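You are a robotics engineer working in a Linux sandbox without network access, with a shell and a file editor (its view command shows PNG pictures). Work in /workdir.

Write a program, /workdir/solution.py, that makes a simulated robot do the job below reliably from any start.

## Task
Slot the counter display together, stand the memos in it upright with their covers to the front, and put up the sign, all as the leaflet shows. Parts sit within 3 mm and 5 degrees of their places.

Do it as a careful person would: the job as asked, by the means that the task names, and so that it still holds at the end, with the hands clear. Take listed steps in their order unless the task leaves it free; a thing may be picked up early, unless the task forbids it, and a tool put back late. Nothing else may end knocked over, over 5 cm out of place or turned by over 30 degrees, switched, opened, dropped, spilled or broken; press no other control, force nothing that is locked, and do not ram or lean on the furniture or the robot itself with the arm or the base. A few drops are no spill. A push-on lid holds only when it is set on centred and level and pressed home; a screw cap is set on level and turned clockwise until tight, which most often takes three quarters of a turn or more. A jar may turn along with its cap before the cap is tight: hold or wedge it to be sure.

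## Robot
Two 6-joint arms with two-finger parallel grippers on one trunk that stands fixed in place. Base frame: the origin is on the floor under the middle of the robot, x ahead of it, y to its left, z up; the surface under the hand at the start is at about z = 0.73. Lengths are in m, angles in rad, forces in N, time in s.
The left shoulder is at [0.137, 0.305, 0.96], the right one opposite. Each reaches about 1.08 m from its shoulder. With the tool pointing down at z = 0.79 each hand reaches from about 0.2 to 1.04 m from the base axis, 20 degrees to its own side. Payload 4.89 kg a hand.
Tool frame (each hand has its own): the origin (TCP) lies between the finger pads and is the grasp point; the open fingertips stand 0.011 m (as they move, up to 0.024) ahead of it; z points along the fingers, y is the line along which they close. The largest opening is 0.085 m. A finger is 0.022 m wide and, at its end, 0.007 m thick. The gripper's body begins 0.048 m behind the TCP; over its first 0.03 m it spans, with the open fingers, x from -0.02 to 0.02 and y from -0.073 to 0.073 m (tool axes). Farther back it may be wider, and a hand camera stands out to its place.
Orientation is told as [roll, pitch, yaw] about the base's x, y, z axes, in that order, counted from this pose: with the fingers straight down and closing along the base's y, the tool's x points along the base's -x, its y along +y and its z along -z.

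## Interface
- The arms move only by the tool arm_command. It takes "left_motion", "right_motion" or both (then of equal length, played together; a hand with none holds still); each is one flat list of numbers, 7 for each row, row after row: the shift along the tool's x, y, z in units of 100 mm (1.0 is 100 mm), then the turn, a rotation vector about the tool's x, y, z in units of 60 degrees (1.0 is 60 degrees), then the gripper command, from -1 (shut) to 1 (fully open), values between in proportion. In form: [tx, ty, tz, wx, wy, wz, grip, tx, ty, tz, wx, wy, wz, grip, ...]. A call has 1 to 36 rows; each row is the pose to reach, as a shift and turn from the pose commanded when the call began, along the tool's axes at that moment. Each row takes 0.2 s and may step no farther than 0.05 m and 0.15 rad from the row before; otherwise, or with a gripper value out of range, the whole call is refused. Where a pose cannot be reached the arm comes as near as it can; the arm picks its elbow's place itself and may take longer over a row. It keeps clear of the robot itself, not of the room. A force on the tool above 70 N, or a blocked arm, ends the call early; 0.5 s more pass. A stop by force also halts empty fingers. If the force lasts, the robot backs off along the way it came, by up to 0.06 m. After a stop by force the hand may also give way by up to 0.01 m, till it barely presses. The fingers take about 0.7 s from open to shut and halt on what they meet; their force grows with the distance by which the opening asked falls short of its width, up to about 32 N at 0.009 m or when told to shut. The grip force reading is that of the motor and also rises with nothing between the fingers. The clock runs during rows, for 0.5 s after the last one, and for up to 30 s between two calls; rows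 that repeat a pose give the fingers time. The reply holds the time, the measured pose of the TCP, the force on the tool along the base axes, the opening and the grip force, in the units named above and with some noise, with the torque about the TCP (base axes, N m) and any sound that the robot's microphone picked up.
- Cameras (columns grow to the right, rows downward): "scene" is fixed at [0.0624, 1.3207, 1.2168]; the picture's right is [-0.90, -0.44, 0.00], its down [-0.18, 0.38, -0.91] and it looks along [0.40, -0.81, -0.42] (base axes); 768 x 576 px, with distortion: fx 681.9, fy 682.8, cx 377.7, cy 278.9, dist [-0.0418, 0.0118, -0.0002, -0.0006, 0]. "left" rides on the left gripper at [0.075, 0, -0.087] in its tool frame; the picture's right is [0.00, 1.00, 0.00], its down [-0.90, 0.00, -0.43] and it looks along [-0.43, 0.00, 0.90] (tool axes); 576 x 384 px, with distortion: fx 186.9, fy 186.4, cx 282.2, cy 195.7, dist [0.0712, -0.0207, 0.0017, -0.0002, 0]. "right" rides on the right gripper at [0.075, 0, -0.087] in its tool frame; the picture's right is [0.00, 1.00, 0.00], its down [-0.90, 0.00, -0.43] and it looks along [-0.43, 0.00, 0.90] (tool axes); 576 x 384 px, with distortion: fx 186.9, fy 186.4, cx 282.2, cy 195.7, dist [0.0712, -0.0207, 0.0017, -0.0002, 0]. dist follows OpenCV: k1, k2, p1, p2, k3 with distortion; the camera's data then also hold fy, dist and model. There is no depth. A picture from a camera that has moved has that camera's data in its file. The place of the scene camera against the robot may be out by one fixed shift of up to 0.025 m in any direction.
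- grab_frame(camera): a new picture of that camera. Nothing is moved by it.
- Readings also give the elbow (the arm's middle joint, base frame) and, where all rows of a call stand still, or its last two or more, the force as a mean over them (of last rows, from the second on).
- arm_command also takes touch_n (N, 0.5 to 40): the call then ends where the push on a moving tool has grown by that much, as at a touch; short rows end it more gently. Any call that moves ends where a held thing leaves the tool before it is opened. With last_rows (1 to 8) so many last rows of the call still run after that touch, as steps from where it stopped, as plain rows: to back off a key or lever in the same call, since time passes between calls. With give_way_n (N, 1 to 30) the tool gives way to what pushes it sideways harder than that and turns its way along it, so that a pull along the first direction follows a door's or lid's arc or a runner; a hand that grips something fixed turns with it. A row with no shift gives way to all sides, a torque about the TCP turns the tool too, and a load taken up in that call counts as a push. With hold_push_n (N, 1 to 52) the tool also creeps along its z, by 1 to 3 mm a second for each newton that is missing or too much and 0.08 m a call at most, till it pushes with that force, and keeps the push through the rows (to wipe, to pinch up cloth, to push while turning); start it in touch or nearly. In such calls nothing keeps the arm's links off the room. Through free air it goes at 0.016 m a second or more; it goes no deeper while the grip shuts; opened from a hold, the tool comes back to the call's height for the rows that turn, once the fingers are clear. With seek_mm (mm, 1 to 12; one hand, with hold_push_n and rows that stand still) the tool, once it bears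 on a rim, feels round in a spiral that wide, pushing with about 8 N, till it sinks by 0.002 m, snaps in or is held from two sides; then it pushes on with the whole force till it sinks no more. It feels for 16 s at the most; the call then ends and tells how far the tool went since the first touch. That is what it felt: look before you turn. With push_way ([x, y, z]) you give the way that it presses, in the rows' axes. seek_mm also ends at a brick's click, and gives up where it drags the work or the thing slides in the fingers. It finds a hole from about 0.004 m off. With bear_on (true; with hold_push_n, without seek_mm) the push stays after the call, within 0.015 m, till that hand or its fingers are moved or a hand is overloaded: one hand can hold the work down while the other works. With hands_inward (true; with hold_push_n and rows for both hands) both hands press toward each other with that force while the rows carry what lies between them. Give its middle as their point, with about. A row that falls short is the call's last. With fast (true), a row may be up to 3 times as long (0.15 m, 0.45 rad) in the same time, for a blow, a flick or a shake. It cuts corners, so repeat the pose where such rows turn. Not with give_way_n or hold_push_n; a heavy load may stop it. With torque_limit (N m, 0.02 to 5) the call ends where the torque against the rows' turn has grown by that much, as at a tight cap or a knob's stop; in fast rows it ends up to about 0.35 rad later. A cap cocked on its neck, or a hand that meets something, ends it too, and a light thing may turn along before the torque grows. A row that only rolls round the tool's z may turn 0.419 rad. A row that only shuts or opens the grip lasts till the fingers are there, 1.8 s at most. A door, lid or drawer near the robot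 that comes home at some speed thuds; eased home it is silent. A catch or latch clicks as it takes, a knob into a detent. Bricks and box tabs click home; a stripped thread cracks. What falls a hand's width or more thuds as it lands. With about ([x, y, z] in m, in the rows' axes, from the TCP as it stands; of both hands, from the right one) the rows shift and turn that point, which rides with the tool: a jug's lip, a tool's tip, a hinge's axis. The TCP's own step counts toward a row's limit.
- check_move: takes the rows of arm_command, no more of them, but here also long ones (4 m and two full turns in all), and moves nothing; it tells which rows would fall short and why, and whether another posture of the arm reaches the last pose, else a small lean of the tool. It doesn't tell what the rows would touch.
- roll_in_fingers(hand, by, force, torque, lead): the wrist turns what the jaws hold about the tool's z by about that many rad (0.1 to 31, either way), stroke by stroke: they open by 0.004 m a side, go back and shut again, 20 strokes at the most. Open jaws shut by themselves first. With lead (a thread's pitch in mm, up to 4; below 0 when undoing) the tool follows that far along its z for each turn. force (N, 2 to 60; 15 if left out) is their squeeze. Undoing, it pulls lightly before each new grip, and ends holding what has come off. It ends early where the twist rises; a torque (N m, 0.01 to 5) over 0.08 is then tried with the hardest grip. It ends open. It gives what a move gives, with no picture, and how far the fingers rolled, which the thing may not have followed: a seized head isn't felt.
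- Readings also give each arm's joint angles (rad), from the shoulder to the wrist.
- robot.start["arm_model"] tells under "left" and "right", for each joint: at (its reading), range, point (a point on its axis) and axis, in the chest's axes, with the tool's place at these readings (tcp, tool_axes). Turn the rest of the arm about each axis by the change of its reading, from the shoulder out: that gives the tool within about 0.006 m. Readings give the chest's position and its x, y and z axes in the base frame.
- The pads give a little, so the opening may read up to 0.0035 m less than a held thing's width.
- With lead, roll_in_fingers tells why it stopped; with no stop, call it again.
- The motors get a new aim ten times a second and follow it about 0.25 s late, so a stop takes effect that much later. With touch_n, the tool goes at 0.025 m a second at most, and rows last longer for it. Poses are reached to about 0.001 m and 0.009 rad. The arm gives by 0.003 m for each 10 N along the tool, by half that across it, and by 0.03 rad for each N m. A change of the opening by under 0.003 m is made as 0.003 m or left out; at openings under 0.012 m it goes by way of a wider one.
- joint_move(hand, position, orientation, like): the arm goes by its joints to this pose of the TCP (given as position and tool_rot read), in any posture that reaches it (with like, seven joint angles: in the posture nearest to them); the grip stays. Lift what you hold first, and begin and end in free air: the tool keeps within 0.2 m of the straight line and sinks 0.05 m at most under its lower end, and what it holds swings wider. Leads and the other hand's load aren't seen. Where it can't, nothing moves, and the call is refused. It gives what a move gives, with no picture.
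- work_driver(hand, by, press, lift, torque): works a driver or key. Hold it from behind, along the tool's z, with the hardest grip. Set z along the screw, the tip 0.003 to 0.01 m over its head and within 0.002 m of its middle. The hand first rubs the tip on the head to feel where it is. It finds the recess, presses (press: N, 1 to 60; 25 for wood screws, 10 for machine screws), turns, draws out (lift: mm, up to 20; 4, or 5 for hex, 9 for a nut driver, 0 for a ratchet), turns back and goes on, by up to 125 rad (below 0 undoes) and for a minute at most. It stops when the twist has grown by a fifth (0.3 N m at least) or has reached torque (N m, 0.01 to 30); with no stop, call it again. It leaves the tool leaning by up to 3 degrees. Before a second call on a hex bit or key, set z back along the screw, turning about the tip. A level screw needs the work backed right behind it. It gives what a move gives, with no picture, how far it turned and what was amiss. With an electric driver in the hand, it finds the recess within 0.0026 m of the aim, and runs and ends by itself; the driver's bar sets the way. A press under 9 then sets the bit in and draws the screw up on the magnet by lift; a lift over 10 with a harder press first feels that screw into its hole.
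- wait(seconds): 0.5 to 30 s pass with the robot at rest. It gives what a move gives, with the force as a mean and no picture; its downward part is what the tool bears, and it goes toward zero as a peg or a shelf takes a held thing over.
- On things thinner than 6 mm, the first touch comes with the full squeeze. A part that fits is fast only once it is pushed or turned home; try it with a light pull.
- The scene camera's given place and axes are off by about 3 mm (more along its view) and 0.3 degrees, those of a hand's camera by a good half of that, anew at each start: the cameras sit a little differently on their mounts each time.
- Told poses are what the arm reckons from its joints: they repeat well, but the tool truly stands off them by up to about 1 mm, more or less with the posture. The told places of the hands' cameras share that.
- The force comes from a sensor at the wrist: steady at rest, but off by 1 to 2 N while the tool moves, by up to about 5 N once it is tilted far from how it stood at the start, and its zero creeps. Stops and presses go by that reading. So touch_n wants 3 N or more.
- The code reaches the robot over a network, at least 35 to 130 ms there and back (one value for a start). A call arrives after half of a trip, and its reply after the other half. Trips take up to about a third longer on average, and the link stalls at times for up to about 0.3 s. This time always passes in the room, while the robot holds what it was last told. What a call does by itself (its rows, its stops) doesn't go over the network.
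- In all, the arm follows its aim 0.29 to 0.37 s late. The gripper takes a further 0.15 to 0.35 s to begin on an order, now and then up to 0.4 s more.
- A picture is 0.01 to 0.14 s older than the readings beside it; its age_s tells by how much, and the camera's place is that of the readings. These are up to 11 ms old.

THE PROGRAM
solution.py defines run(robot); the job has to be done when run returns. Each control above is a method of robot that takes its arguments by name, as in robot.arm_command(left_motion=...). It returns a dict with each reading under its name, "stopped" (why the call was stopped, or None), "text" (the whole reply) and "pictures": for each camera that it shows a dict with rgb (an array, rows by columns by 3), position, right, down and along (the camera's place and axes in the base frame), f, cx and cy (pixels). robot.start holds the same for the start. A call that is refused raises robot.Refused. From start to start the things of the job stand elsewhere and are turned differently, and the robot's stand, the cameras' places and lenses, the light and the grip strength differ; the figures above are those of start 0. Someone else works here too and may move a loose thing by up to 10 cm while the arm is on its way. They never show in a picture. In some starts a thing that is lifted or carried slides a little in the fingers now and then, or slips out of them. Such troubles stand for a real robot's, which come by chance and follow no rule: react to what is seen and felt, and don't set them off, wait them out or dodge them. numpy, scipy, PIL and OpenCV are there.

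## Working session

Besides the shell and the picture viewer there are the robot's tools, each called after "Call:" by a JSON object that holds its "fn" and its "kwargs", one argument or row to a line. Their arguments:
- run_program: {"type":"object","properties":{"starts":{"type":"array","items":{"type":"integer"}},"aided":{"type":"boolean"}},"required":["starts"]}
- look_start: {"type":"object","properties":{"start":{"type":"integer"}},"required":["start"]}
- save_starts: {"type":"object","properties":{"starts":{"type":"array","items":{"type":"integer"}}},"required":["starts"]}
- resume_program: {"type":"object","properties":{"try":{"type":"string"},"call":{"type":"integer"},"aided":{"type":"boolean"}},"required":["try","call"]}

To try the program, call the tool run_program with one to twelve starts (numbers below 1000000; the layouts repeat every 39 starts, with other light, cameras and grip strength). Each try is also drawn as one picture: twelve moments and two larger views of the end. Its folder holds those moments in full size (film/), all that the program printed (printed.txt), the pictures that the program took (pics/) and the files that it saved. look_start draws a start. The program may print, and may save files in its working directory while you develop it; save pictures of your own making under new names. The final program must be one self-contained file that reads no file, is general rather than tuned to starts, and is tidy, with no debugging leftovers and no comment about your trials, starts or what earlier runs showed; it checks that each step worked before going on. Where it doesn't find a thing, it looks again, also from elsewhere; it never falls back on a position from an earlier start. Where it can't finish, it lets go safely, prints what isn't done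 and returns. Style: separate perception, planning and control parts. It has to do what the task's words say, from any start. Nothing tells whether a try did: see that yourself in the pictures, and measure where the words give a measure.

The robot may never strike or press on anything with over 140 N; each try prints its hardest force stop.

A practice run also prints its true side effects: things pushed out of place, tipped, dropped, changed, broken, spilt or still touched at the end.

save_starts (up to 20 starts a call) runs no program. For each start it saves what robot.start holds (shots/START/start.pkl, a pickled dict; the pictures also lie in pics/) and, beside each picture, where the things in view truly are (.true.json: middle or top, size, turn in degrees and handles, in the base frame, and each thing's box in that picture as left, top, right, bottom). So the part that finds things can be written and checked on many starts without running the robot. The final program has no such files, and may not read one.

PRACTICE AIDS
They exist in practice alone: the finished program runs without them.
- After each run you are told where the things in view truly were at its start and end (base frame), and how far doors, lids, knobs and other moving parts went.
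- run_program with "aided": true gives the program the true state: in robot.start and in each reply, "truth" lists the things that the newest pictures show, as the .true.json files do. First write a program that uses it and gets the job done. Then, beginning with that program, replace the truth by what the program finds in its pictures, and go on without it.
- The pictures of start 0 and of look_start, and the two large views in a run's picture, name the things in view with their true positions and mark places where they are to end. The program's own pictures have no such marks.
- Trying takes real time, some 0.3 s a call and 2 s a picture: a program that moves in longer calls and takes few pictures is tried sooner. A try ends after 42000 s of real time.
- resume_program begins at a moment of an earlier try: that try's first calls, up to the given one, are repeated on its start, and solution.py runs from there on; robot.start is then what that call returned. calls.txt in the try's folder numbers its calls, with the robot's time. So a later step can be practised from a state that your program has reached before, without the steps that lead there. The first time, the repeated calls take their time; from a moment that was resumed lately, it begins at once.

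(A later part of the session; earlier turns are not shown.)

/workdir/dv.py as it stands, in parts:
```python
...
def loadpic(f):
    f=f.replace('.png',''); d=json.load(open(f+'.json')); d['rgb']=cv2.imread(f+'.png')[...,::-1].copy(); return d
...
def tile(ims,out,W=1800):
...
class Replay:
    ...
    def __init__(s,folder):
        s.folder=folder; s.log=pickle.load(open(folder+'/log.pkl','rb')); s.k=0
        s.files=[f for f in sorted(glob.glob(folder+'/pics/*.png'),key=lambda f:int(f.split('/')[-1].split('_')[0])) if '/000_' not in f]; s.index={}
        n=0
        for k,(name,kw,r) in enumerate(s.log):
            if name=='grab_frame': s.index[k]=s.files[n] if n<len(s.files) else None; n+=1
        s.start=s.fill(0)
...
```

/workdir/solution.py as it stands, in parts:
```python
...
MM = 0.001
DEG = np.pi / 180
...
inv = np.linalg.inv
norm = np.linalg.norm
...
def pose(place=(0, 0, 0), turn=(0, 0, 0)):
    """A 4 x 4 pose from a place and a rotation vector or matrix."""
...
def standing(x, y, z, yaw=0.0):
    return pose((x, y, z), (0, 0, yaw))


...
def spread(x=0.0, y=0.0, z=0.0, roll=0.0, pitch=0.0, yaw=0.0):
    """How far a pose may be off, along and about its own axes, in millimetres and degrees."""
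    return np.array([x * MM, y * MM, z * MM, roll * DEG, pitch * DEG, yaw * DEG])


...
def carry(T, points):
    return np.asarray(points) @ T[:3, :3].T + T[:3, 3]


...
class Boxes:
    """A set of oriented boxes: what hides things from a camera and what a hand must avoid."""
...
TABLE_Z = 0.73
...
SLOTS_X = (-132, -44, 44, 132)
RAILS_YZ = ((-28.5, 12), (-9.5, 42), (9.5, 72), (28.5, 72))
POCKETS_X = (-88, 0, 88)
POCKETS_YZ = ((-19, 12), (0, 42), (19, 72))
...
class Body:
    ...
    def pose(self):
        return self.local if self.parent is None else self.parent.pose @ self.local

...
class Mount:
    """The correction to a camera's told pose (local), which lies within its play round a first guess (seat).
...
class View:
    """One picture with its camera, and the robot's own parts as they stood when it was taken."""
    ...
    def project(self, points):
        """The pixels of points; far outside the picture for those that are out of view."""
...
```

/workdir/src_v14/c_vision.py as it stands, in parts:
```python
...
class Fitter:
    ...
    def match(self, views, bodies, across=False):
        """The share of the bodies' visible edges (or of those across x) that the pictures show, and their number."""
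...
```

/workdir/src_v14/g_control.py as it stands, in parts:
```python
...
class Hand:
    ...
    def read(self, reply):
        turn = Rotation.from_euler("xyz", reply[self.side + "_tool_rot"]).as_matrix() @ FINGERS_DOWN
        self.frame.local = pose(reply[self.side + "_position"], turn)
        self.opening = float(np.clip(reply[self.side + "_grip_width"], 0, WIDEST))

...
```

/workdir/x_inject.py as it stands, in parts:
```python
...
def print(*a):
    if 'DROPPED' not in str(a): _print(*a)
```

Call:
{"fn": "run_program", "kwargs": {
  "starts": [451,452,453,454,455,456,457,458,459,460,461,462]
}}

```text
start 451: the program ran to its end; ended at 1326 s after 797 calls; force stops 0; side effects: none; picture: runs/034_start451/film.png
truly, at the start (base frame, m): display base middle [0.455, 0.502, 0.766], turned -104.0 degrees; slotted upright middle [0.263, 0.645, 0.789], turned -76.0 degrees; slotted upright middle [0.272, 0.606, 0.789], turned -76.0 degrees; slotted upright middle [0.282, 0.567, 0.789], turned -76.0 degrees; slotted upright middle [0.291, 0.528, 0.789], turned -76.0 degrees; name rail middle [0.527, 0.746, 0.756], turned 9.0 degrees; slotted rail middle [0.521, 0.782, 0.756], turned 9.0 degrees; slotted rail middle [0.516, 0.817, 0.756], turned 9.0 degrees; slotted rail middle [0.51, 0.853, 0.756], turned 9.0 degrees; pocket memo middle [0.425, 0.254, 0.799], turned -82.0 degrees; pocket memo middle [0.266, 0.11, 0.799], turned -78.0 degrees; pocket memo middle [0.342, 0.242, 0.799], turned -82.0 degrees; pocket memo middle [0.348, 0.128, 0.799], turned -78.0 degrees; pocket memo middle [0.3, 0.236, 0.799], turned -82.0 degrees; pocket memo middle [0.466, 0.26, 0.799], turned -82.0 degrees; pocket memo middle [0.307, 0.119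, 0.799], turned -78.0 degrees
truly, at the end (base frame, m): display base middle [0.455, 0.502, 0.766], turned -104.0 degrees; slotted upright middle [0.488, 0.629, 0.787], turned -104.0 degrees; slotted upright middle [0.444, 0.459, 0.787], turned -105.0 degrees; slotted upright middle [0.423, 0.374, 0.787], turned -105.0 degrees; slotted upright middle [0.466, 0.544, 0.787], turned -104.0 degrees; name rail middle [0.428, 0.509, 0.762], turned -105.0 degrees; slotted rail middle [0.465, 0.499, 0.822], turned -104.0 degrees; slotted rail middle [0.483, 0.494, 0.822], turned -104.0 degrees; slotted rail middle [0.446, 0.504, 0.792], turned -104.0 degrees; pocket memo middle [0.459, 0.591, 0.805], turned -105.0 degrees; pocket memo middle [0.455, 0.501, 0.835], turned -105.0 degrees; pocket memo middle [0.433, 0.417, 0.835], turned -104.0 degrees; pocket memo middle [0.496, 0.583, 0.865], turned -105.0 degrees; pocket memo middle [0.415, 0.421, 0.805], turned -105.0 degrees; pocket memo middle [0.477, 0.588, 0.835], turned -104.0 degrees; pocket memo middle [0.474, 0.498, 0.865], turned -104.0 degrees
The display is complete.

start 452: the program ran to its end; ended at 1426 s after 814 calls; force stops 0; side effects: none; picture: runs/034_start452/film.png
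truly, at the start (base frame, m): display base middle [0.626, 0.455, 0.766], turned 91.0 degrees; slotted upright middle [0.512, 0.536, 0.789], turned -106.0 degrees; slotted upright middle [0.501, 0.497, 0.789], turned -106.0 degrees; slotted upright middle [0.49, 0.459, 0.789], turned -106.0 degrees; slotted upright middle [0.479, 0.42, 0.789], turned -106.0 degrees; name rail middle [0.721, 0.751, 0.756], turned 10.0 degrees; slotted rail middle [0.715, 0.786, 0.756], turned 10.0 degrees; slotted rail middle [0.709, 0.822, 0.756], turned 10.0 degrees; slotted rail middle [0.703, 0.857, 0.756], turned 10.0 degrees; pocket memo middle [0.632, 0.223, 0.799], turned -94.0 degrees; pocket memo middle [0.514, 0.125, 0.799], turned -90.0 degrees; pocket memo middle [0.549, 0.229, 0.799], turned -94.0 degrees; pocket memo middle [0.598, 0.124, 0.799], turned -90.0 degrees; pocket memo middle [0.507, 0.232, 0.799], turned -94.0 degrees; pocket memo middle [0.674, 0.22, 0.799], turned -94.0 degrees; pocket memo middle [0.556, 0.124, 0.799], turned -90.0 degrees
truly, at the end (base frame, m): display base middle [0.626, 0.455, 0.766], turned 91.0 degrees; slotted upright middle [0.628, 0.323, 0.787], turned 91.0 degrees; slotted upright middle [0.625, 0.499, 0.787], turned 91.0 degrees; slotted upright middle [0.624, 0.587, 0.787], turned 91.0 degrees; slotted upright middle [0.626, 0.411, 0.787], turned 91.0 degrees; name rail middle [0.654, 0.455, 0.762], turned 91.0 degrees; slotted rail middle [0.616, 0.455, 0.822], turned 91.0 degrees; slotted rail middle [0.597, 0.455, 0.822], turned 91.0 degrees; slotted rail middle [0.635, 0.455, 0.792], turned 91.0 degrees; pocket memo middle [0.644, 0.366, 0.805], turned 91.0 degrees; pocket memo middle [0.625, 0.454, 0.835], turned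 91.0 degrees; pocket memo middle [0.623, 0.542, 0.835], turned 91.0 degrees; pocket memo middle [0.61, 0.366, 0.865], turned 91.0 degrees; pocket memo middle [0.643, 0.544, 0.805], turned 91.0 degrees; pocket memo middle [0.628, 0.366, 0.835], turned 91.0 degrees; pocket memo middle [0.607, 0.454, 0.865], turned 91.0 degrees
The display is complete.

start 453: the program ran to its end; ended at 1292 s after 791 calls; force stops 0; side effects: none; picture: runs/034_start453/film.png
truly, at the start (base frame, m): display base middle [0.812, -0.104, 0.766], turned -159.0 degrees; slotted upright middle [0.72, 0.041, 0.789], turned -160.0 degrees; slotted upright middle [0.682, 0.027, 0.789], turned -160.0 degrees; slotted upright middle [0.645, 0.013, 0.789], turned -160.0 degrees; slotted upright middle [0.607, 0.0, 0.789], turned -160.0 degrees; name rail middle [0.963, 0.118, 0.756], turned -20.0 degrees; slotted rail middle [0.975, 0.152, 0.756], turned -20.0 degrees; slotted rail middle [0.988, 0.186, 0.756], turned -20.0 degrees; slotted rail middle [1.0, 0.22, 0.756], turned -20.0 degrees; pocket memo middle [0.626, -0.25, 0.799], turned -140.0 degrees; pocket memo middle [0.45, -0.266, 0.799], turned -154.0 degrees; pocket memo middle [0.572, -0.186, 0.799], turned -140.0 degrees; pocket memo middle [0.486, -0.342, 0.799], turned -154.0 degrees; pocket memo middle [0.545, -0.154, 0.799], turned -140.0 degrees; pocket memo middle [0.653, -0.282, 0.799], turned -140.0 degrees; pocket memo middle [0.468, -0.304, 0.799], turned -154.0 degrees
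truly, at the end (base frame, m): display base middle [0.778, -0.077, 0.766], turned -143.0 degrees; slotted upright middle [0.883, 0.002, 0.787], turned -143.0 degrees; slotted upright middle [0.813, -0.05, 0.787], turned -143.0 degrees; slotted upright middle [0.742, -0.103, 0.787], turned -144.0 degrees; slotted upright middle [0.672, -0.155, 0.787], turned -144.0 degrees; name rail middle [0.761, -0.053, 0.762], turned -143.0 degrees; slotted rail middle [0.783, -0.084, 0.822], turned 37.0 degrees; slotted rail middle [0.795, -0.099, 0.822], turned 37.0 degrees; slotted rail middle [0.772, -0.069, 0.792], turned 37.0 degrees; pocket memo middle [0.836, -0.01, 0.805], turned -143.0 degrees; pocket memo middle [0.777, -0.078, 0.835], turned -143.0 degrees; pocket memo middle [0.706, -0.129, 0.835], turned -143.0 degrees; pocket memo middle [0.86, -0.041, 0.865], turned -143.0 degrees; pocket memo middle [0.765, -0.061, 0.805], turned -143.0 degrees; pocket memo middle [0.695, -0.113, 0.805], turned -143.0 degrees; pocket memo middle [0.848, -0.025, 0.835], turned -144.0 degrees
The display is complete.

start 454: the program ran to its end; ended at 1391 s after 797 calls; force stops 0; side effects: none; picture: runs/034_start454/film.png
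truly, at the start (base frame, m): display base middle [0.853, -0.065, 0.766], turned -113.0 degrees; slotted upright middle [0.769, 0.192, 0.789], turned -130.0 degrees; slotted upright middle [0.743, 0.161, 0.789], turned -130.0 degrees; slotted upright middle [0.717, 0.131, 0.789], turned -130.0 degrees; slotted upright middle [0.691, 0.1, 0.789], turned -130.0 degrees; name rail middle [1.03, 0.194, 0.756], turned -37.0 degrees; slotted rail middle [1.051, 0.223, 0.756], turned -37.0 degrees; slotted rail middle [1.073, 0.251, 0.756], turned -37.0 degrees; slotted rail middle [1.095, 0.28, 0.756], turned -37.0 degrees; pocket memo middle [0.634, -0.192, 0.799], turned -143.0 degrees; pocket memo middle [0.416, -0.181, 0.799], turned -129.0 degrees; pocket memo middle [0.583, -0.125, 0.799], turned -143.0 degrees; pocket memo middle [0.481, -0.235, 0.799], turned -129.0 degrees; pocket memo middle [0.558, -0.091, 0.799], turned -143.0 degrees; pocket memo middle [0.659, -0.226, 0.799], turned -143.0 degrees; pocket memo middle [0.449, -0.208, 0.799], turned -129.0 degrees
truly, at the end (base frame, m): display base middle [0.813, -0.058, 0.766], turned -90.0 degrees; slotted upright middle [0.813, 0.074, 0.787], turned -90.0 degrees; slotted upright middle [0.813, -0.014, 0.787], turned -90.0 degrees; slotted upright middle [0.813, -0.19, 0.787], turned -90.0 degrees; slotted upright middle [0.813, -0.102, 0.787], turned -90.0 degrees; name rail middle [0.784, -0.058, 0.762], turned -90.0 degrees; slotted rail middle [0.803, -0.058, 0.792], turned -90.0 degrees; slotted rail middle [0.823, -0.058, 0.822], turned -90.0 degrees; slotted rail middle [0.841, -0.058, 0.822], turned -90.0 degrees; pocket memo middle [0.795, 0.029, 0.805], turned -91.0 degrees; pocket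 memo middle [0.814, -0.058, 0.835], turned -90.0 degrees; pocket memo middle [0.813, -0.147, 0.835], turned -90.0 degrees; pocket memo middle [0.832, 0.029, 0.865], turned -90.0 degrees; pocket memo middle [0.794, -0.059, 0.805], turned -90.0 degrees; pocket memo middle [0.794, -0.146, 0.805], turned -90.0 degrees; pocket memo middle [0.813, 0.03, 0.835], turned -90.0 degrees
sign: the rail rack was hard to see
The display is complete.

start 455: the program ran to its end; ended at 1309 s after 847 calls; force stops 0; side effects: none; picture: runs/034_start455/film.png
truly, at the start (base frame, m): display base middle [0.508, 0.535, 0.766], turned -79.0 degrees; slotted upright middle [0.363, 0.627, 0.789], turned -97.0 degrees; slotted upright middle [0.358, 0.587, 0.789], turned -97.0 degrees; slotted upright middle [0.353, 0.548, 0.789], turned -97.0 degrees; slotted upright middle [0.348, 0.508, 0.789], turned -97.0 degrees; name rail middle [0.418, 0.747, 0.756], turned -5.0 degrees; slotted rail middle [0.421, 0.783, 0.756], turned -5.0 degrees; slotted rail middle [0.424, 0.819, 0.756], turned -5.0 degrees; slotted rail middle [0.427, 0.855, 0.756], turned -5.0 degrees; pocket memo middle [0.411, 0.274, 0.799], turned -107.0 degrees; pocket memo middle [0.316, 0.171, 0.799], turned -102.0 degrees; pocket memo middle [0.331, 0.298, 0.799], turned -107.0 degrees; pocket memo middle [0.398, 0.153, 0.799], turned -102.0 degrees; pocket memo middle [0.291, 0.311, 0.799], turned -107.0 degrees; pocket memo middle [0.451, 0.261, 0.799], turned -107.0 degrees; pocket memo middle [0.357, 0.162, 0.799], turned -102.0 degrees
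truly, at the end (base frame, m): display base middle [0.509, 0.536, 0.766], turned -79.0 degrees; slotted upright middle [0.483, 0.665, 0.787], turned -79.0 degrees; slotted upright middle [0.517, 0.492, 0.787], turned -79.0 degrees; slotted upright middle [0.534, 0.406, 0.787], turned -79.0 degrees; slotted upright middle [0.5, 0.579, 0.787], turned -79.0 degrees; name rail middle [0.481, 0.53, 0.762], turned -79.0 degrees; slotted rail middle [0.518, 0.537, 0.822], turned -79.0 degrees; slotted rail middle [0.537, 0.541, 0.822], turned -79.0 degrees; slotted rail middle [0.499, 0.534, 0.792], turned -79.0 degrees; pocket memo middle [0.473, 0.619, 0.805], turned -79.0 degrees; pocket memo middle [0.491, 0.533, 0.805], turned -78.0 degrees; pocket memo middle [0.525, 0.45, 0.835], turned -78.0 degrees; pocket memo middle [0.509, 0.626, 0.865], turned -78.0 degrees; pocket memo middle [0.527, 0.539, 0.865], turned -78.0 degrees; pocket memo middle [0.507, 0.447, 0.805], turned -78.0 degrees; pocket memo middle [0.492, 0.622, 0.835], turned -79.0 degrees
The display is complete.

start 456: the program ran to its end; ended at 1225 s after 779 calls; force stops 0; side effects: none; picture: runs/034_start456/film.png
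truly, at the start (base frame, m): display base middle [0.548, 0.42, 0.766], turned -115.0 degrees; slotted upright middle [0.366, 0.445, 0.789], turned -88.0 degrees; slotted upright middle [0.367, 0.405, 0.789], turned -88.0 degrees; slotted upright middle [0.369, 0.366, 0.789], turned -88.0 degrees; slotted upright middle [0.37, 0.326, 0.789], turned -88.0 degrees; name rail middle [0.5, 0.67, 0.756], turned -18.0 degrees; slotted rail middle [0.511, 0.704, 0.756], turned -18.0 degrees; slotted rail middle [0.522, 0.738, 0.756], turned -18.0 degrees; slotted rail middle [0.533, 0.773, 0.756], turned -18.0 degrees; pocket memo middle [0.496, 0.165, 0.799], turned -89.0 degrees; pocket memo middle [0.482, 0.054, 0.799], turned -95.0 degrees; pocket memo middle [0.412, 0.164, 0.799], turned -89.0 degrees; pocket memo middle [0.566, 0.046, 0.799], turned -95.0 degrees; pocket memo middle [0.37, 0.163, 0.799], turned -89.0 degrees; pocket memo middle [0.538, 0.165, 0.799], turned -89.0 degrees; pocket memo middle [0.524, 0.05, 0.799], turned -95.0 degrees
truly, at the end (base frame, m): display base middle [0.548, 0.42, 0.766], turned -115.0 degrees; slotted upright middle [0.604, 0.54, 0.787], turned -115.0 degrees; slotted upright middle [0.491, 0.301, 0.787], turned -115.0 degrees; slotted upright middle [0.529, 0.381, 0.787], turned -115.0 degrees; slotted upright middle [0.567, 0.46, 0.787], turned -116.0 degrees; name rail middle [0.522, 0.433, 0.762], turned -115.0 degrees; slotted rail middle [0.557, 0.416, 0.822], turned -115.0 degrees; slotted rail middle [0.574, 0.408, 0.822], turned -115.0 degrees; slotted rail middle [0.539, 0.425, 0.792], turned -115.0 degrees; pocket memo middle [0.569, 0.508, 0.805], turned -116.0 degrees; pocket memo middle [0.548, 0.42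, 0.835], turned -115.0 degrees; pocket memo middle [0.511, 0.341, 0.835], turned -116.0 degrees; pocket memo middle [0.602, 0.492, 0.865], turned -116.0 degrees; pocket memo middle [0.531, 0.429, 0.805], turned -115.0 degrees; pocket memo middle [0.494, 0.349, 0.805], turned -115.0 degrees; pocket memo middle [0.585, 0.5, 0.835], turned -116.0 degrees
The display is complete.

start 457: the program ran to its end; ended at 1328 s after 804 calls; force stops 0; side effects: none; picture: runs/034_start457/film.png
truly, at the start (base frame, m): display base middle [0.576, 0.531, 0.766], turned -97.0 degrees; slotted upright middle [0.381, 0.637, 0.789], turned -93.0 degrees; slotted upright middle [0.378, 0.597, 0.789], turned -93.0 degrees; slotted upright middle [0.376, 0.557, 0.789], turned -93.0 degrees; slotted upright middle [0.374, 0.517, 0.789], turned -93.0 degrees; name rail middle [0.466, 0.744, 0.756], turned 5.0 degrees; slotted rail middle [0.463, 0.78, 0.756], turned 5.0 degrees; slotted rail middle [0.459, 0.816, 0.756], turned 5.0 degrees; slotted rail middle [0.456, 0.852, 0.756], turned 5.0 degrees; pocket memo middle [0.543, 0.282, 0.799], turned -94.0 degrees; pocket memo middle [0.441, 0.088, 0.799], turned -66.0 degrees; pocket memo middle [0.459, 0.288, 0.799], turned -94.0 degrees; pocket memo middle [0.517, 0.123, 0.799], turned -66.0 degrees; pocket memo middle [0.417, 0.291, 0.799], turned -94.0 degrees; pocket memo middle [0.585, 0.279, 0.799], turned -94.0 degrees; pocket memo middle [0.479, 0.106, 0.799], turned -66.0 degrees
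truly, at the end (base frame, m): display base middle [0.576, 0.531, 0.766], turned -97.0 degrees; slotted upright middle [0.593, 0.662, 0.787], turned -97.0 degrees; slotted upright middle [0.57, 0.488, 0.787], turned -98.0 degrees; slotted upright middle [0.559, 0.401, 0.787], turned -98.0 degrees; slotted upright middle [0.582, 0.575, 0.787], turned -98.0 degrees; name rail middle [0.548, 0.535, 0.762], turned -97.0 degrees; slotted rail middle [0.586, 0.53, 0.822], turned -97.0 degrees; slotted rail middle [0.604, 0.527, 0.822], turned -97.0 degrees; slotted rail middle [0.567, 0.533, 0.792], turned -98.0 degrees; pocket memo middle [0.568, 0.621, 0.805], turned -97.0 degrees; pocket memo middle [0.576, 0.532, 0.835], turned -98.0 degrees; pocket memo middle [0.565, 0.444, 0.835], turned -97.0 degrees; pocket memo middle [0.606, 0.617, 0.865], turned -97.0 degrees; pocket memo middle [0.558, 0.534, 0.805], turned -97.0 degrees; pocket memo middle [0.545, 0.446, 0.805], turned -98.0 degrees; pocket memo middle [0.588, 0.619, 0.835], turned -98.0 degrees
The display is complete.

start 458: the program ran to its end; ended at 1370 s after 821 calls; force stops 0; side effects: none; picture: runs/034_start458/film.png
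truly, at the start (base frame, m): display base middle [0.805, -0.08, 0.766], turned -129.0 degrees; slotted upright middle [0.747, 0.046, 0.789], turned -161.0 degrees; slotted upright middle [0.709, 0.033, 0.789], turned -161.0 degrees; slotted upright middle [0.671, 0.02, 0.789], turned -161.0 degrees; slotted upright middle [0.633, 0.007, 0.789], turned -161.0 degrees; name rail middle [1.012, 0.044, 0.756], turned -36.0 degrees; slotted rail middle [1.033, 0.074, 0.756], turned -36.0 degrees; slotted rail middle [1.054, 0.103, 0.756], turned -36.0 degrees; slotted rail middle [1.075, 0.132, 0.756], turned -36.0 degrees; pocket memo middle [0.63, -0.239, 0.799], turned -132.0 degrees; pocket memo middle [0.402, -0.361, 0.799], turned -116.0 degrees; pocket memo middle [0.567, -0.183, 0.799], turned -132.0 degrees; pocket memo middle [0.477, -0.398, 0.799], turned -116.0 degrees; pocket memo middle [0.536, -0.155, 0.799], turned -132.0 degrees; pocket memo middle [0.661, -0.267, 0.799], turned -132.0 degrees; pocket memo middle [0.439, -0.379, 0.799], turned -116.0 degrees
truly, at the end (base frame, m): display base middle [0.775, -0.061, 0.766], turned -138.0 degrees; slotted upright middle [0.873, 0.028, 0.787], turned -138.0 degrees; slotted upright middle [0.808, -0.031, 0.787], turned -138.0 degrees; slotted upright middle [0.743, -0.091, 0.787], turned -138.0 degrees; slotted upright middle [0.678, -0.15, 0.787], turned -138.0 degrees; name rail middle [0.756, -0.04, 0.762], turned -138.0 degrees; slotted rail middle [0.769, -0.054, 0.792], turned 42.0 degrees; slotted rail middle [0.794, -0.082, 0.822], turned 42.0 degrees; slotted rail middle [0.782, -0.068, 0.822], turned 42.0 degrees; pocket memo middle [0.828, 0.012, 0.805], turned -138.0 degrees; pocket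 memo middle [0.775, -0.061, 0.835], turned -137.0 degrees; pocket memo middle [0.697, -0.107, 0.805], turned -138.0 degrees; pocket memo middle [0.853, -0.016, 0.865], turned -138.0 degrees; pocket memo middle [0.762, -0.048, 0.805], turned -137.0 degrees; pocket memo middle [0.709, -0.119, 0.835], turned -138.0 degrees; pocket memo middle [0.84, -0.002, 0.835], turned -138.0 degrees
The display is complete.

start 459: the program ran to its end; ended at 1398 s after 799 calls; force stops 0; side effects: none; picture: runs/034_start459/film.png
truly, at the start (base frame, m): display base middle [0.567, 0.51, 0.766], turned 125.0 degrees; slotted upright middle [0.359, 0.538, 0.789], turned -88.0 degrees; slotted upright middle [0.36, 0.498, 0.789], turned -88.0 degrees; slotted upright middle [0.362, 0.458, 0.789], turned -88.0 degrees; slotted upright middle [0.364, 0.418, 0.789], turned -88.0 degrees; name rail middle [0.522, 0.745, 0.756], turned 20.0 degrees; slotted rail middle [0.51, 0.778, 0.756], turned 20.0 degrees; slotted rail middle [0.497, 0.812, 0.756], turned 20.0 degrees; slotted rail middle [0.485, 0.846, 0.756], turned 20.0 degrees; pocket memo middle [0.588, 0.236, 0.799], turned -106.0 degrees; pocket memo middle [0.428, 0.099, 0.799], turned -116.0 degrees; pocket memo middle [0.508, 0.26, 0.799], turned -106.0 degrees; pocket memo middle [0.503, 0.062, 0.799], turned -116.0 degrees; pocket memo middle [0.467, 0.272, 0.799], turned -106.0 degrees; pocket memo middle [0.628, 0.225, 0.799], turned -106.0 degrees; pocket memo middle [0.465, 0.08, 0.799], turned -116.0 degrees
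truly, at the end (base frame, m): display base middle [0.567, 0.51, 0.766], turned 125.0 degrees; slotted upright middle [0.642, 0.402, 0.787], turned 125.0 degrees; slotted upright middle [0.542, 0.546, 0.787], turned 124.0 degrees; slotted upright middle [0.492, 0.619, 0.787], turned 125.0 degrees; slotted upright middle [0.592, 0.474, 0.787], turned 125.0 degrees; name rail middle [0.59, 0.526, 0.762], turned 125.0 degrees; slotted rail middle [0.559, 0.505, 0.822], turned 125.0 degrees; slotted rail middle [0.543, 0.494, 0.822], turned 125.0 degrees; slotted rail middle [0.575, 0.516, 0.792], turned 125.0 degrees; pocket memo middle [0.632, 0.449, 0.805], turned 125.0 degrees; pocket memo middle [0.566, 0.509, 0.835], turned 125.0 degrees; pocket memo middle [0.516, 0.582, 0.835], turned 125.0 degrees; pocket memo middle [0.602, 0.428, 0.865], turned 125.0 degrees; pocket memo middle [0.582, 0.522, 0.805], turned 125.0 degrees; pocket memo middle [0.532, 0.594, 0.805], turned 124.0 degrees; pocket memo middle [0.617, 0.439, 0.835], turned 124.0 degrees
The display is complete.

start 460: the program ran to its end; ended at 1321 s after 794 calls; force stops 0; side effects: none; picture: runs/034_start460/film.png
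truly, at the start (base frame, m): display base middle [0.468, 0.597, 0.766], turned -116.0 degrees; slotted upright middle [0.293, 0.671, 0.789], turned -93.0 degrees; slotted upright middle [0.291, 0.631, 0.789], turned -93.0 degrees; slotted upright middle [0.289, 0.591, 0.789], turned -93.0 degrees; slotted upright middle [0.287, 0.551, 0.789], turned -93.0 degrees; name rail middle [0.524, 0.845, 0.756], turned 1.0 degrees; slotted rail middle [0.523, 0.881, 0.756], turned 1.0 degrees; slotted rail middle [0.523, 0.917, 0.756], turned 1.0 degrees; slotted rail middle [0.523, 0.953, 0.756], turned 1.0 degrees; pocket memo middle [0.382, 0.351, 0.799], turned -87.0 degrees; pocket memo middle [0.372, 0.18, 0.799], turned -101.0 degrees; pocket memo middle [0.298, 0.347, 0.799], turned -87.0 degrees; pocket memo middle [0.455, 0.165, 0.799], turned -101.0 degrees; pocket memo middle [0.256, 0.344, 0.799], turned -87.0 degrees; pocket memo middle [0.424, 0.353, 0.799], turned -87.0 degrees; pocket memo middle [0.414, 0.172, 0.799], turned -101.0 degrees
truly, at the end (base frame, m): display base middle [0.468, 0.597, 0.766], turned -116.0 degrees; slotted upright middle [0.525, 0.715, 0.787], turned -116.0 degrees; slotted upright middle [0.487, 0.636, 0.787], turned -116.0 degrees; slotted upright middle [0.411, 0.477, 0.787], turned -116.0 degrees; slotted upright middle [0.449, 0.557, 0.787], turned -116.0 degrees; name rail middle [0.443, 0.609, 0.762], turned -116.0 degrees; slotted rail middle [0.477, 0.592, 0.822], turned -116.0 degrees; slotted rail middle [0.493, 0.584, 0.822], turned -116.0 degrees; slotted rail middle [0.46, 0.601, 0.792], turned -116.0 degrees; pocket memo middle [0.489, 0.684, 0.805], turned -115.0 degrees; pocket memo middle [0.469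, 0.597, 0.835], turned -115.0 degrees; pocket memo middle [0.447, 0.509, 0.865], turned -115.0 degrees; pocket memo middle [0.506, 0.676, 0.835], turned -116.0 degrees; pocket memo middle [0.485, 0.588, 0.865], turned -115.0 degrees; pocket memo middle [0.413, 0.526, 0.805], turned -115.0 degrees; pocket memo middle [0.522, 0.669, 0.865], turned -115.0 degrees
The display is complete.

start 461: the program ran to its end; ended at 1468 s after 837 calls; force stops 0; side effects: none; picture: runs/034_start461/film.png
truly, at the start (base frame, m): display base middle [0.81, -0.168, 0.766], turned 63.0 degrees; slotted upright middle [0.774, 0.078, 0.789], turned -136.0 degrees; slotted upright middle [0.745, 0.05, 0.789], turned -136.0 degrees; slotted upright middle [0.717, 0.022, 0.789], turned -136.0 degrees; slotted upright middle [0.688, -0.005, 0.789], turned -136.0 degrees; name rail middle [0.945, 0.014, 0.756], turned -39.0 degrees; slotted rail middle [0.968, 0.042, 0.756], turned -39.0 degrees; slotted rail middle [0.99, 0.07, 0.756], turned -39.0 degrees; slotted rail middle [1.013, 0.097, 0.756], turned -39.0 degrees; pocket memo middle [0.567, -0.267, 0.799], turned -123.0 degrees; pocket memo middle [0.384, -0.322, 0.799], turned -160.0 degrees; pocket memo middle [0.497, -0.221, 0.799], turned -123.0 degrees; pocket memo middle [0.413, -0.401, 0.799], turned -160.0 degrees; pocket memo middle [0.461, -0.198, 0.799], turned -123.0 degrees; pocket memo middle [0.602, -0.289, 0.799], turned -123.0 degrees; pocket memo middle [0.399, -0.361, 0.799], turned -160.0 degrees
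truly, at the end (base frame, m): display base middle [0.781, -0.166, 0.766], turned 79.0 degrees; slotted upright middle [0.757, -0.296, 0.787], turned 80.0 degrees; slotted upright middle [0.79, -0.123, 0.787], turned 79.0 degrees; slotted upright middle [0.806, -0.036, 0.787], turned 79.0 degrees; slotted upright middle [0.773, -0.209, 0.787], turned 79.0 degrees; name rail middle [0.809, -0.171, 0.763], turned 79.0 degrees; slotted rail middle [0.791, -0.168, 0.792], turned -101.0 degrees; slotted rail middle [0.754, -0.161, 0.822], turned -101.0 degrees; slotted rail middle [0.772, -0.164, 0.822], turned -101.0 degrees; pocket memo middle [0.785, -0.257, 0.805], turned 79.0 degrees; pocket memo middle [0.782, -0.166, 0.835], turned 79.0 degrees; pocket memo middle [0.797, -0.08, 0.835], turned 79.0 degrees; pocket memo middle [0.746, -0.251, 0.865], turned 79.0 degrees; pocket memo middle [0.8, -0.169, 0.805], turned 79.0 degrees; pocket memo middle [0.816, -0.083, 0.805], turned 79.0 degrees; pocket memo middle [0.765, -0.254, 0.835], turned 79.0 degrees
teal memo of row 2: the memo has left the fingers
The display is complete.

start 462: the program ran to its end; ended at 1433 s after 797 calls; force stops 0; side effects: none; picture: runs/034_start462/film.png
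truly, at the start (base frame, m): display base middle [0.78, -0.009, 0.766], turned 56.0 degrees; slotted upright middle [0.754, 0.147, 0.789], turned -141.0 degrees; slotted upright middle [0.723, 0.122, 0.789], turned -141.0 degrees; slotted upright middle [0.692, 0.097, 0.789], turned -141.0 degrees; slotted upright middle [0.661, 0.072, 0.789], turned -141.0 degrees; name rail middle [0.909, 0.22, 0.756], turned -62.0 degrees; slotted rail middle [0.941, 0.236, 0.756], turned -62.0 degrees; slotted rail middle [0.973, 0.253, 0.756], turned -62.0 degrees; slotted rail middle [1.005, 0.27, 0.756], turned -62.0 degrees; pocket memo middle [0.629, -0.194, 0.799], turned -130.0 degrees; pocket memo middle [0.401, -0.187, 0.799], turned -142.0 degrees; pocket memo middle [0.565, -0.14, 0.799], turned -130.0 degrees; pocket memo middle [0.452, -0.254, 0.799], turned -142.0 degrees; pocket memo middle [0.533, -0.113, 0.799], turned -130.0 degrees; pocket memo middle [0.662, -0.221, 0.799], turned -130.0 degrees; pocket memo middle [0.427, -0.221, 0.799], turned -142.0 degrees
truly, at the end (base frame, m): display base middle [0.78, -0.009, 0.766], turned 56.0 degrees; slotted upright middle [0.707, -0.119, 0.787], turned 57.0 degrees; slotted upright middle [0.804, 0.028, 0.787], turned 56.0 degrees; slotted upright middle [0.853, 0.101, 0.787], turned 56.0 degrees; slotted upright middle [0.755, -0.045, 0.787], turned 57.0 degrees; name rail middle [0.803, -0.025, 0.763], turned 56.0 degrees; slotted rail middle [0.788, -0.014, 0.792], turned 56.0 degrees; slotted rail middle [0.772, -0.004, 0.822], turned 57.0 degrees; slotted rail middle [0.756, 0.007, 0.822], turned 56.0 degrees; pocket memo middle [0.748, -0.093, 0.805], turned 57.0 degrees; pocket memo middle [0.78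, -0.009, 0.835], turned 56.0 degrees; pocket memo middle [0.844, 0.054, 0.805], turned 57.0 degrees; pocket memo middle [0.716, -0.073, 0.865], turned 56.0 degrees; pocket memo middle [0.796, -0.019, 0.805], turned 57.0 degrees; pocket memo middle [0.828, 0.066, 0.835], turned 57.0 degrees; pocket memo middle [0.731, -0.083, 0.835], turned 56.0 degrees
The display is complete.
```

```bash
cd /workdir && export OMP_NUM_THREADS=1; ulimit -v 1400000; ls runs/034_start451; cat > t98.py <<'E'
from dv import *
# true end poses of run 034, copied from its reply: base | uprights | name rail + rails | memos  (x y z yaw)
R={451:"455 502 -104|488 629 787 -104,444 459 787 -105,423 374 787 -105,466 544 787 -104|428 509 762 -105,465 499 822 -104,483 494 822 -104,446 504 792 -104|459 591 805 -105,455 501 835 -105,433 417 835 -104,496 583 865 -105,415 421 805 -105,477 588 835 -104,474 498 865 -104",
452:"626 455 91|628 323 787 91,625 499 787 91,624 587 787 91,626 411 787 91|654 455 762 91,616 455 822 91,597 455 822 91,635 455 792 91|644 366 805 91,625 454 835 91,623 542 835 91,610 366 865 91,643 544 805 91,628 366 835 91,607 454 865 91",
453:"778 -77 -143|883 2 787 -143,813 -50 787 -143,742 -103 787 -144,672 -155 787 -144|761 -53 762 -143,783 -84 822 37,795 -99 822 37,772 -69 792 37|836 -10 805 -143,777 -78 835 -143,706 -129 835 -143,860 -41 865 -143,765 -61 805 -143,695 -113 805 -143,848 -25 835 -144",
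454:"813 -58 -90|813 74 787 -90,813 -14 787 -90,813 -190 787 -90,813 -102 787 -90|784 -58 762 -90,803 -58 792 -90,823 -58 822 -90,841 -58 822 -90|795 29 805 -91,814 -58 835 -90,813 -147 835 -90,832 29 865 -90,794 -59 805 -90,794 -146 805 -90,813 30 835 -90",
455:"509 536 -79|483 665 787 -79,517 492 787 -79,534 406 787 -79,500 579 787 -79|481 530 762 -79,518 537 822 -79,537 541 822 -79,499 534 792 -79|473 619 805 -79,491 533 805 -78,525 450 835 -78,509 626 865 -78,527 539 865 -78,507 447 805 -78,492 622 835 -79",
456:"548 420 -115|604 540 787 -115,491 301 787 -115,529 381 787 -115,567 460 787 -116|522 433 762 -115,557 416 822 -115,574 408 822 -115,539 425 792 -115|569 508 805 -116,548 420 835 -115,511 341 835 -116,602 492 865 -116,531 429 805 -115,494 349 805 -115,585 500 835 -116",
457:"576 531 -97|593 662 787 -97,570 488 787 -98,559 401 787 -98,582 575 787 -98|548 535 762 -97,586 530 822 -97,604 527 822 -97,567 533 792 -98|568 621 805 -97,576 532 835 -98,565 444 835 -97,606 617 865 -97,558 534 805 -97,545 446 805 -98,588 619 835 -98",
458:"775 -61 -138|873 28 787 -138,808 -31 787 -138,743 -91 787 -138,678 -150 787 -138|756 -40 762 -138,769 -54 792 42,794 -82 822 42,782 -68 822 42|828 12 805 -138,775 -61 835 -137,697 -107 805 -138,853 -16 865 -138,762 -48 805 -137,709 -119 835 -138,840 -2 835 -138",
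459:"567 510 125|642 402 787 125,542 546 787 124,492 619 787 125,592 474 787 125|590 526 762 125,559 505 822 125,543 494 822 125,575 516 792 125|632 449 805 125,566 509 835 125,516 582 835 125,602 428 865 125,582 522 805 125,532 594 805 124,617 439 835 124",
460:"468 597 -116|525 715 787 -116,487 636 787 -116,411 477 787 -116,449 557 787 -116|443 609 762 -116,477 592 822 -116,493 584 822 -116,460 601 792 -116|489 684 805 -115,469 597 835 -115,447 509 865 -115,506 676 835 -116,485 588 865 -115,413 526 805 -115,522 669 865 -115",
461:"781 -166 79|757 -296 787 80,790 -123 787 79,806 -36 787 79,773 -209 787 79|809 -171 763 79,791 -168 792 -101,754 -161 822 -101,772 -164 822 -101|785 -257 805 79,782 -166 835 79,797 -80 835 79,746 -251 865 79,800 -169 805 79,816 -83 805 79,765 -254 835 79",
462:"780 -9 56|707 -119 787 57,804 28 787 56,853 101 787 56,755 -45 787 57|803 -25 763 56,788 -14 792 56,772 -4 822 57,756 7 822 56|748 -93 805 57,780 -9 835 56,844 54 805 57,716 -73 865 56,796 -19 805 57,828 66 835 57,731 -83 835 56"}
seats=[[(x,0,787) for x in SLOTS_X],[(0,y,750+z) for y,z in RAILS_YZ],[(x,y,793.5+z) for x in POCKETS_X for y,z in POCKETS_YZ]]
ims=[]
for n,s in R.items():
    b,*groups=s.split('|'); bx,by,yaw=map(float,b.split()); G=[np.array([list(map(float,t.split())) for t in g.split(',')]) for g in groups]
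    def errs(a):
        B=standing(bx,by,0,a*DEG); return np.concatenate([norm(carry(inv(B),g[:,:3])[:,None]-np.array(S),axis=2).min(1) for g,S in zip(G,seats)])
    a=min(yaw+np.arange(-.5,.51,.05),key=lambda a:(errs(a)**2).sum())   # the told turn is rounded to a degree
    turn=np.concatenate([g[:,3] for g in G])-yaw; turn[5:8]=(turn[5:8]+90)%180-90
    print(n,'worst mm %.1f'%errs(a).max(),'worst deg %.0f'%abs(turn).max())
    B=standing(bx*MM,by*MM,TABLE_Z,a*DEG); f='runs/034_start%d'%n
    pics=[p for p in sorted(glob.glob(f+'/pics/*.png'),key=lambda p:int(p.split('/')[-1].split('_')[0])) if 'scene' not in p]
    v=min((View(loadpic(p),Mount(spread(1,1,1,1,1,1)),Boxes()) for p in pics[-2:]),key=lambda v:carry(inv(B),v.pose[:3,3])[1])
    up=v.project(carry(B,np.array([[-.1,0,.1],[.1,0,.1]]))); ang=np.degrees(np.arctan2(*(up[1]-up[0])[::-1])); sc=190/norm(up[1]-up[0]); c=v.project(carry(B,np.array([[.035,0,.105]])))[0]
    M=cv2.getRotationMatrix2D(tuple(c),ang,sc); M[:,2]+=np.array([220,130])-c
    im=cv2.warpAffine(v.rgb[...,::-1].copy(),M,(440,260),flags=cv2.INTER_CUBIC); cv2.putText(im,str(n),(5,20),0,.7,(0,0,255),2); ims.append(im)
tile(ims,'v/a.jpg',W=1760)
E
python3 t98.py; cmp solution.py final_v14.py && echo same
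```

```text
calls.txt
film
film.png
pics
printed.txt
solution.py
451 worst mm 1.2 worst deg 1
452 worst mm 2.9 worst deg 0
453 worst mm 1.9 worst deg 1
454 worst mm 1.5 worst deg 1
455 worst mm 1.7 worst deg 1
456 worst mm 1.1 worst deg 1
457 worst mm 1.3 worst deg 1
458 worst mm 1.5 worst deg 1
459 worst mm 1.5 worst deg 1
460 worst mm 1.4 worst deg 1
461 worst mm 2.0 worst deg 1
462 worst mm 1.8 worst deg 1
same
```

View /workdir/v/a.jpg

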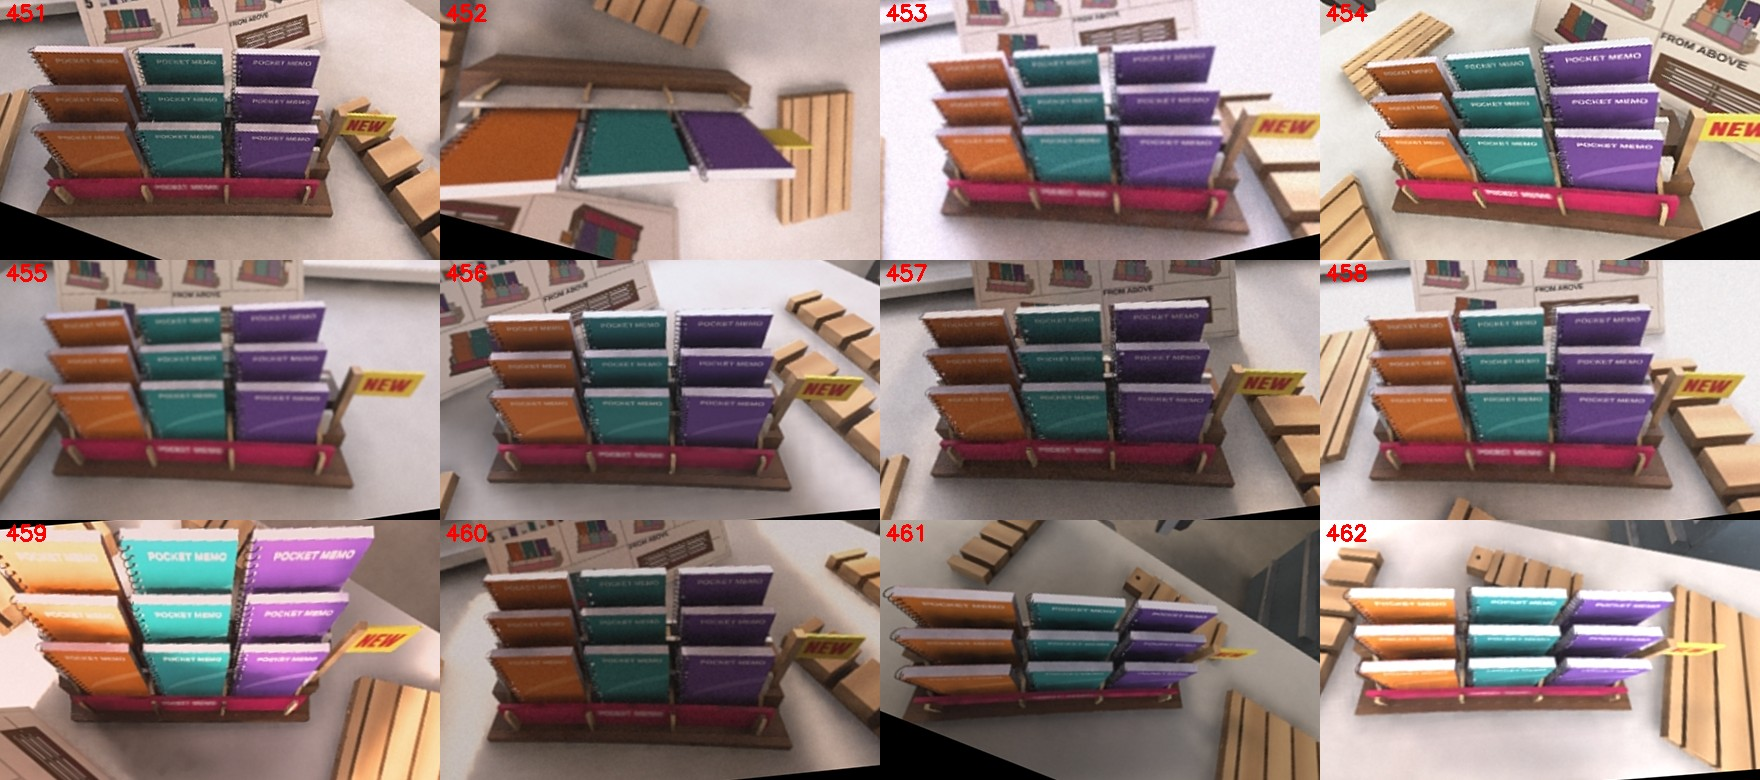

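```bash
cd /workdir && export OMP_NUM_THREADS=1; ulimit -v 1400000; python3 - <<'E'
import re
src=open('t98.py').read().split('ims=[]')[0]; exec(src)
from scipy.optimize import least_squares
allm=[]
for n,s in R.items():
    b,*groups=s.split('|'); b=np.array(list(map(float,b.split()))); G=[np.array([list(map(float,t.split())) for t in g.split(',')]) for g in groups]
    def d(p,k):
        q=carry(inv(standing(p[0],p[1],0,p[2]*DEG)),G[k][:,:3]); S=np.array(seats[k]); return q-S[norm(q[:,None]-S,axis=2).argmin(1)]
    p=least_squares(lambda p:np.r_[d(p,0)[:,:2].ravel(),d(p,1)[:,:2].ravel(),p[:2]-b[:2]],b,bounds=(b-.5,b+.5)).x
    m=d(p,2); allm.append(m); k=norm(m,axis=1).argmax(); print(n,'base',p,'worst memo',m[k],'%.1f'%norm(m[k]))
m=np.concatenate(allm); print('memos',len(m),'mean',m.mean(0),'sd',m.std(0))
v=[]
for f in glob.glob('runs/02[5-9]*/notes.txt')+glob.glob('runs/03*/notes.txt'):
    for l in open(f):
        r=re.match(r'\[\d+\] sits memo ([\d.]+) \[([^\]]*)\]',l)
        if r and float(r[1])>.5: v.append(list(map(float,r[2].split())))
v=np.array(v); e=norm(v[:,:2],axis=1); print('seen at release',len(v),'mean',v.mean(0),'sd',v.std(0),'pct',np.percentile(e,[50,90,99,99.7,100]))
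E
```

```text
451 base [ 455.33  501.56 -104.36] worst memo [-1.12 -0.45 -0.5 ] 1.3
452 base [625.67 455.    90.81] worst memo [-1.25  1.92 -0.5 ] 2.3
453 base [ 777.67  -76.5  -143.35] worst memo [ 0.75  1.67 -0.5 ] 1.9
454 base [812.89 -58.   -90.  ] worst memo [ 1.    1.11 -0.5 ] 1.6
455 base [508.67 535.56 -78.88] worst memo [-0.9   1.17 -0.5 ] 1.6
456 base [ 547.89  420.44 -115.36] worst memo [-0.36  0.91 -0.5 ] 1.1
457 base [576.11 531.33 -97.5 ] worst memo [-0.83 -0.55 -0.5 ] 1.1
458 base [ 775.33  -61.   -137.59] worst memo [ 0.09 -1.92 -0.5 ] 2.0
459 base [566.89 510.22 124.65] worst memo [-0.5   1.43 -0.5 ] 1.6
460 base [ 468.11  596.5  -115.65] worst memo [-0.68 -1.81 -0.5 ] 2.0
461 base [ 781.44 -166.     79.29] worst memo [-2.11  0.03 -0.5 ] 2.2
462 base [779.78  -8.89  56.38] worst memo [ 1.06  1.31 -0.5 ] 1.8
memos 84 mean [-0.04 -0.   -0.5 ] sd [0.75 0.78 0.  ]
seen at release 538 mean [0.16 0.05 0.24] sd [0.63 1.01 0.24] pct [0.89 1.95 2.92 3.39 3.52]
```

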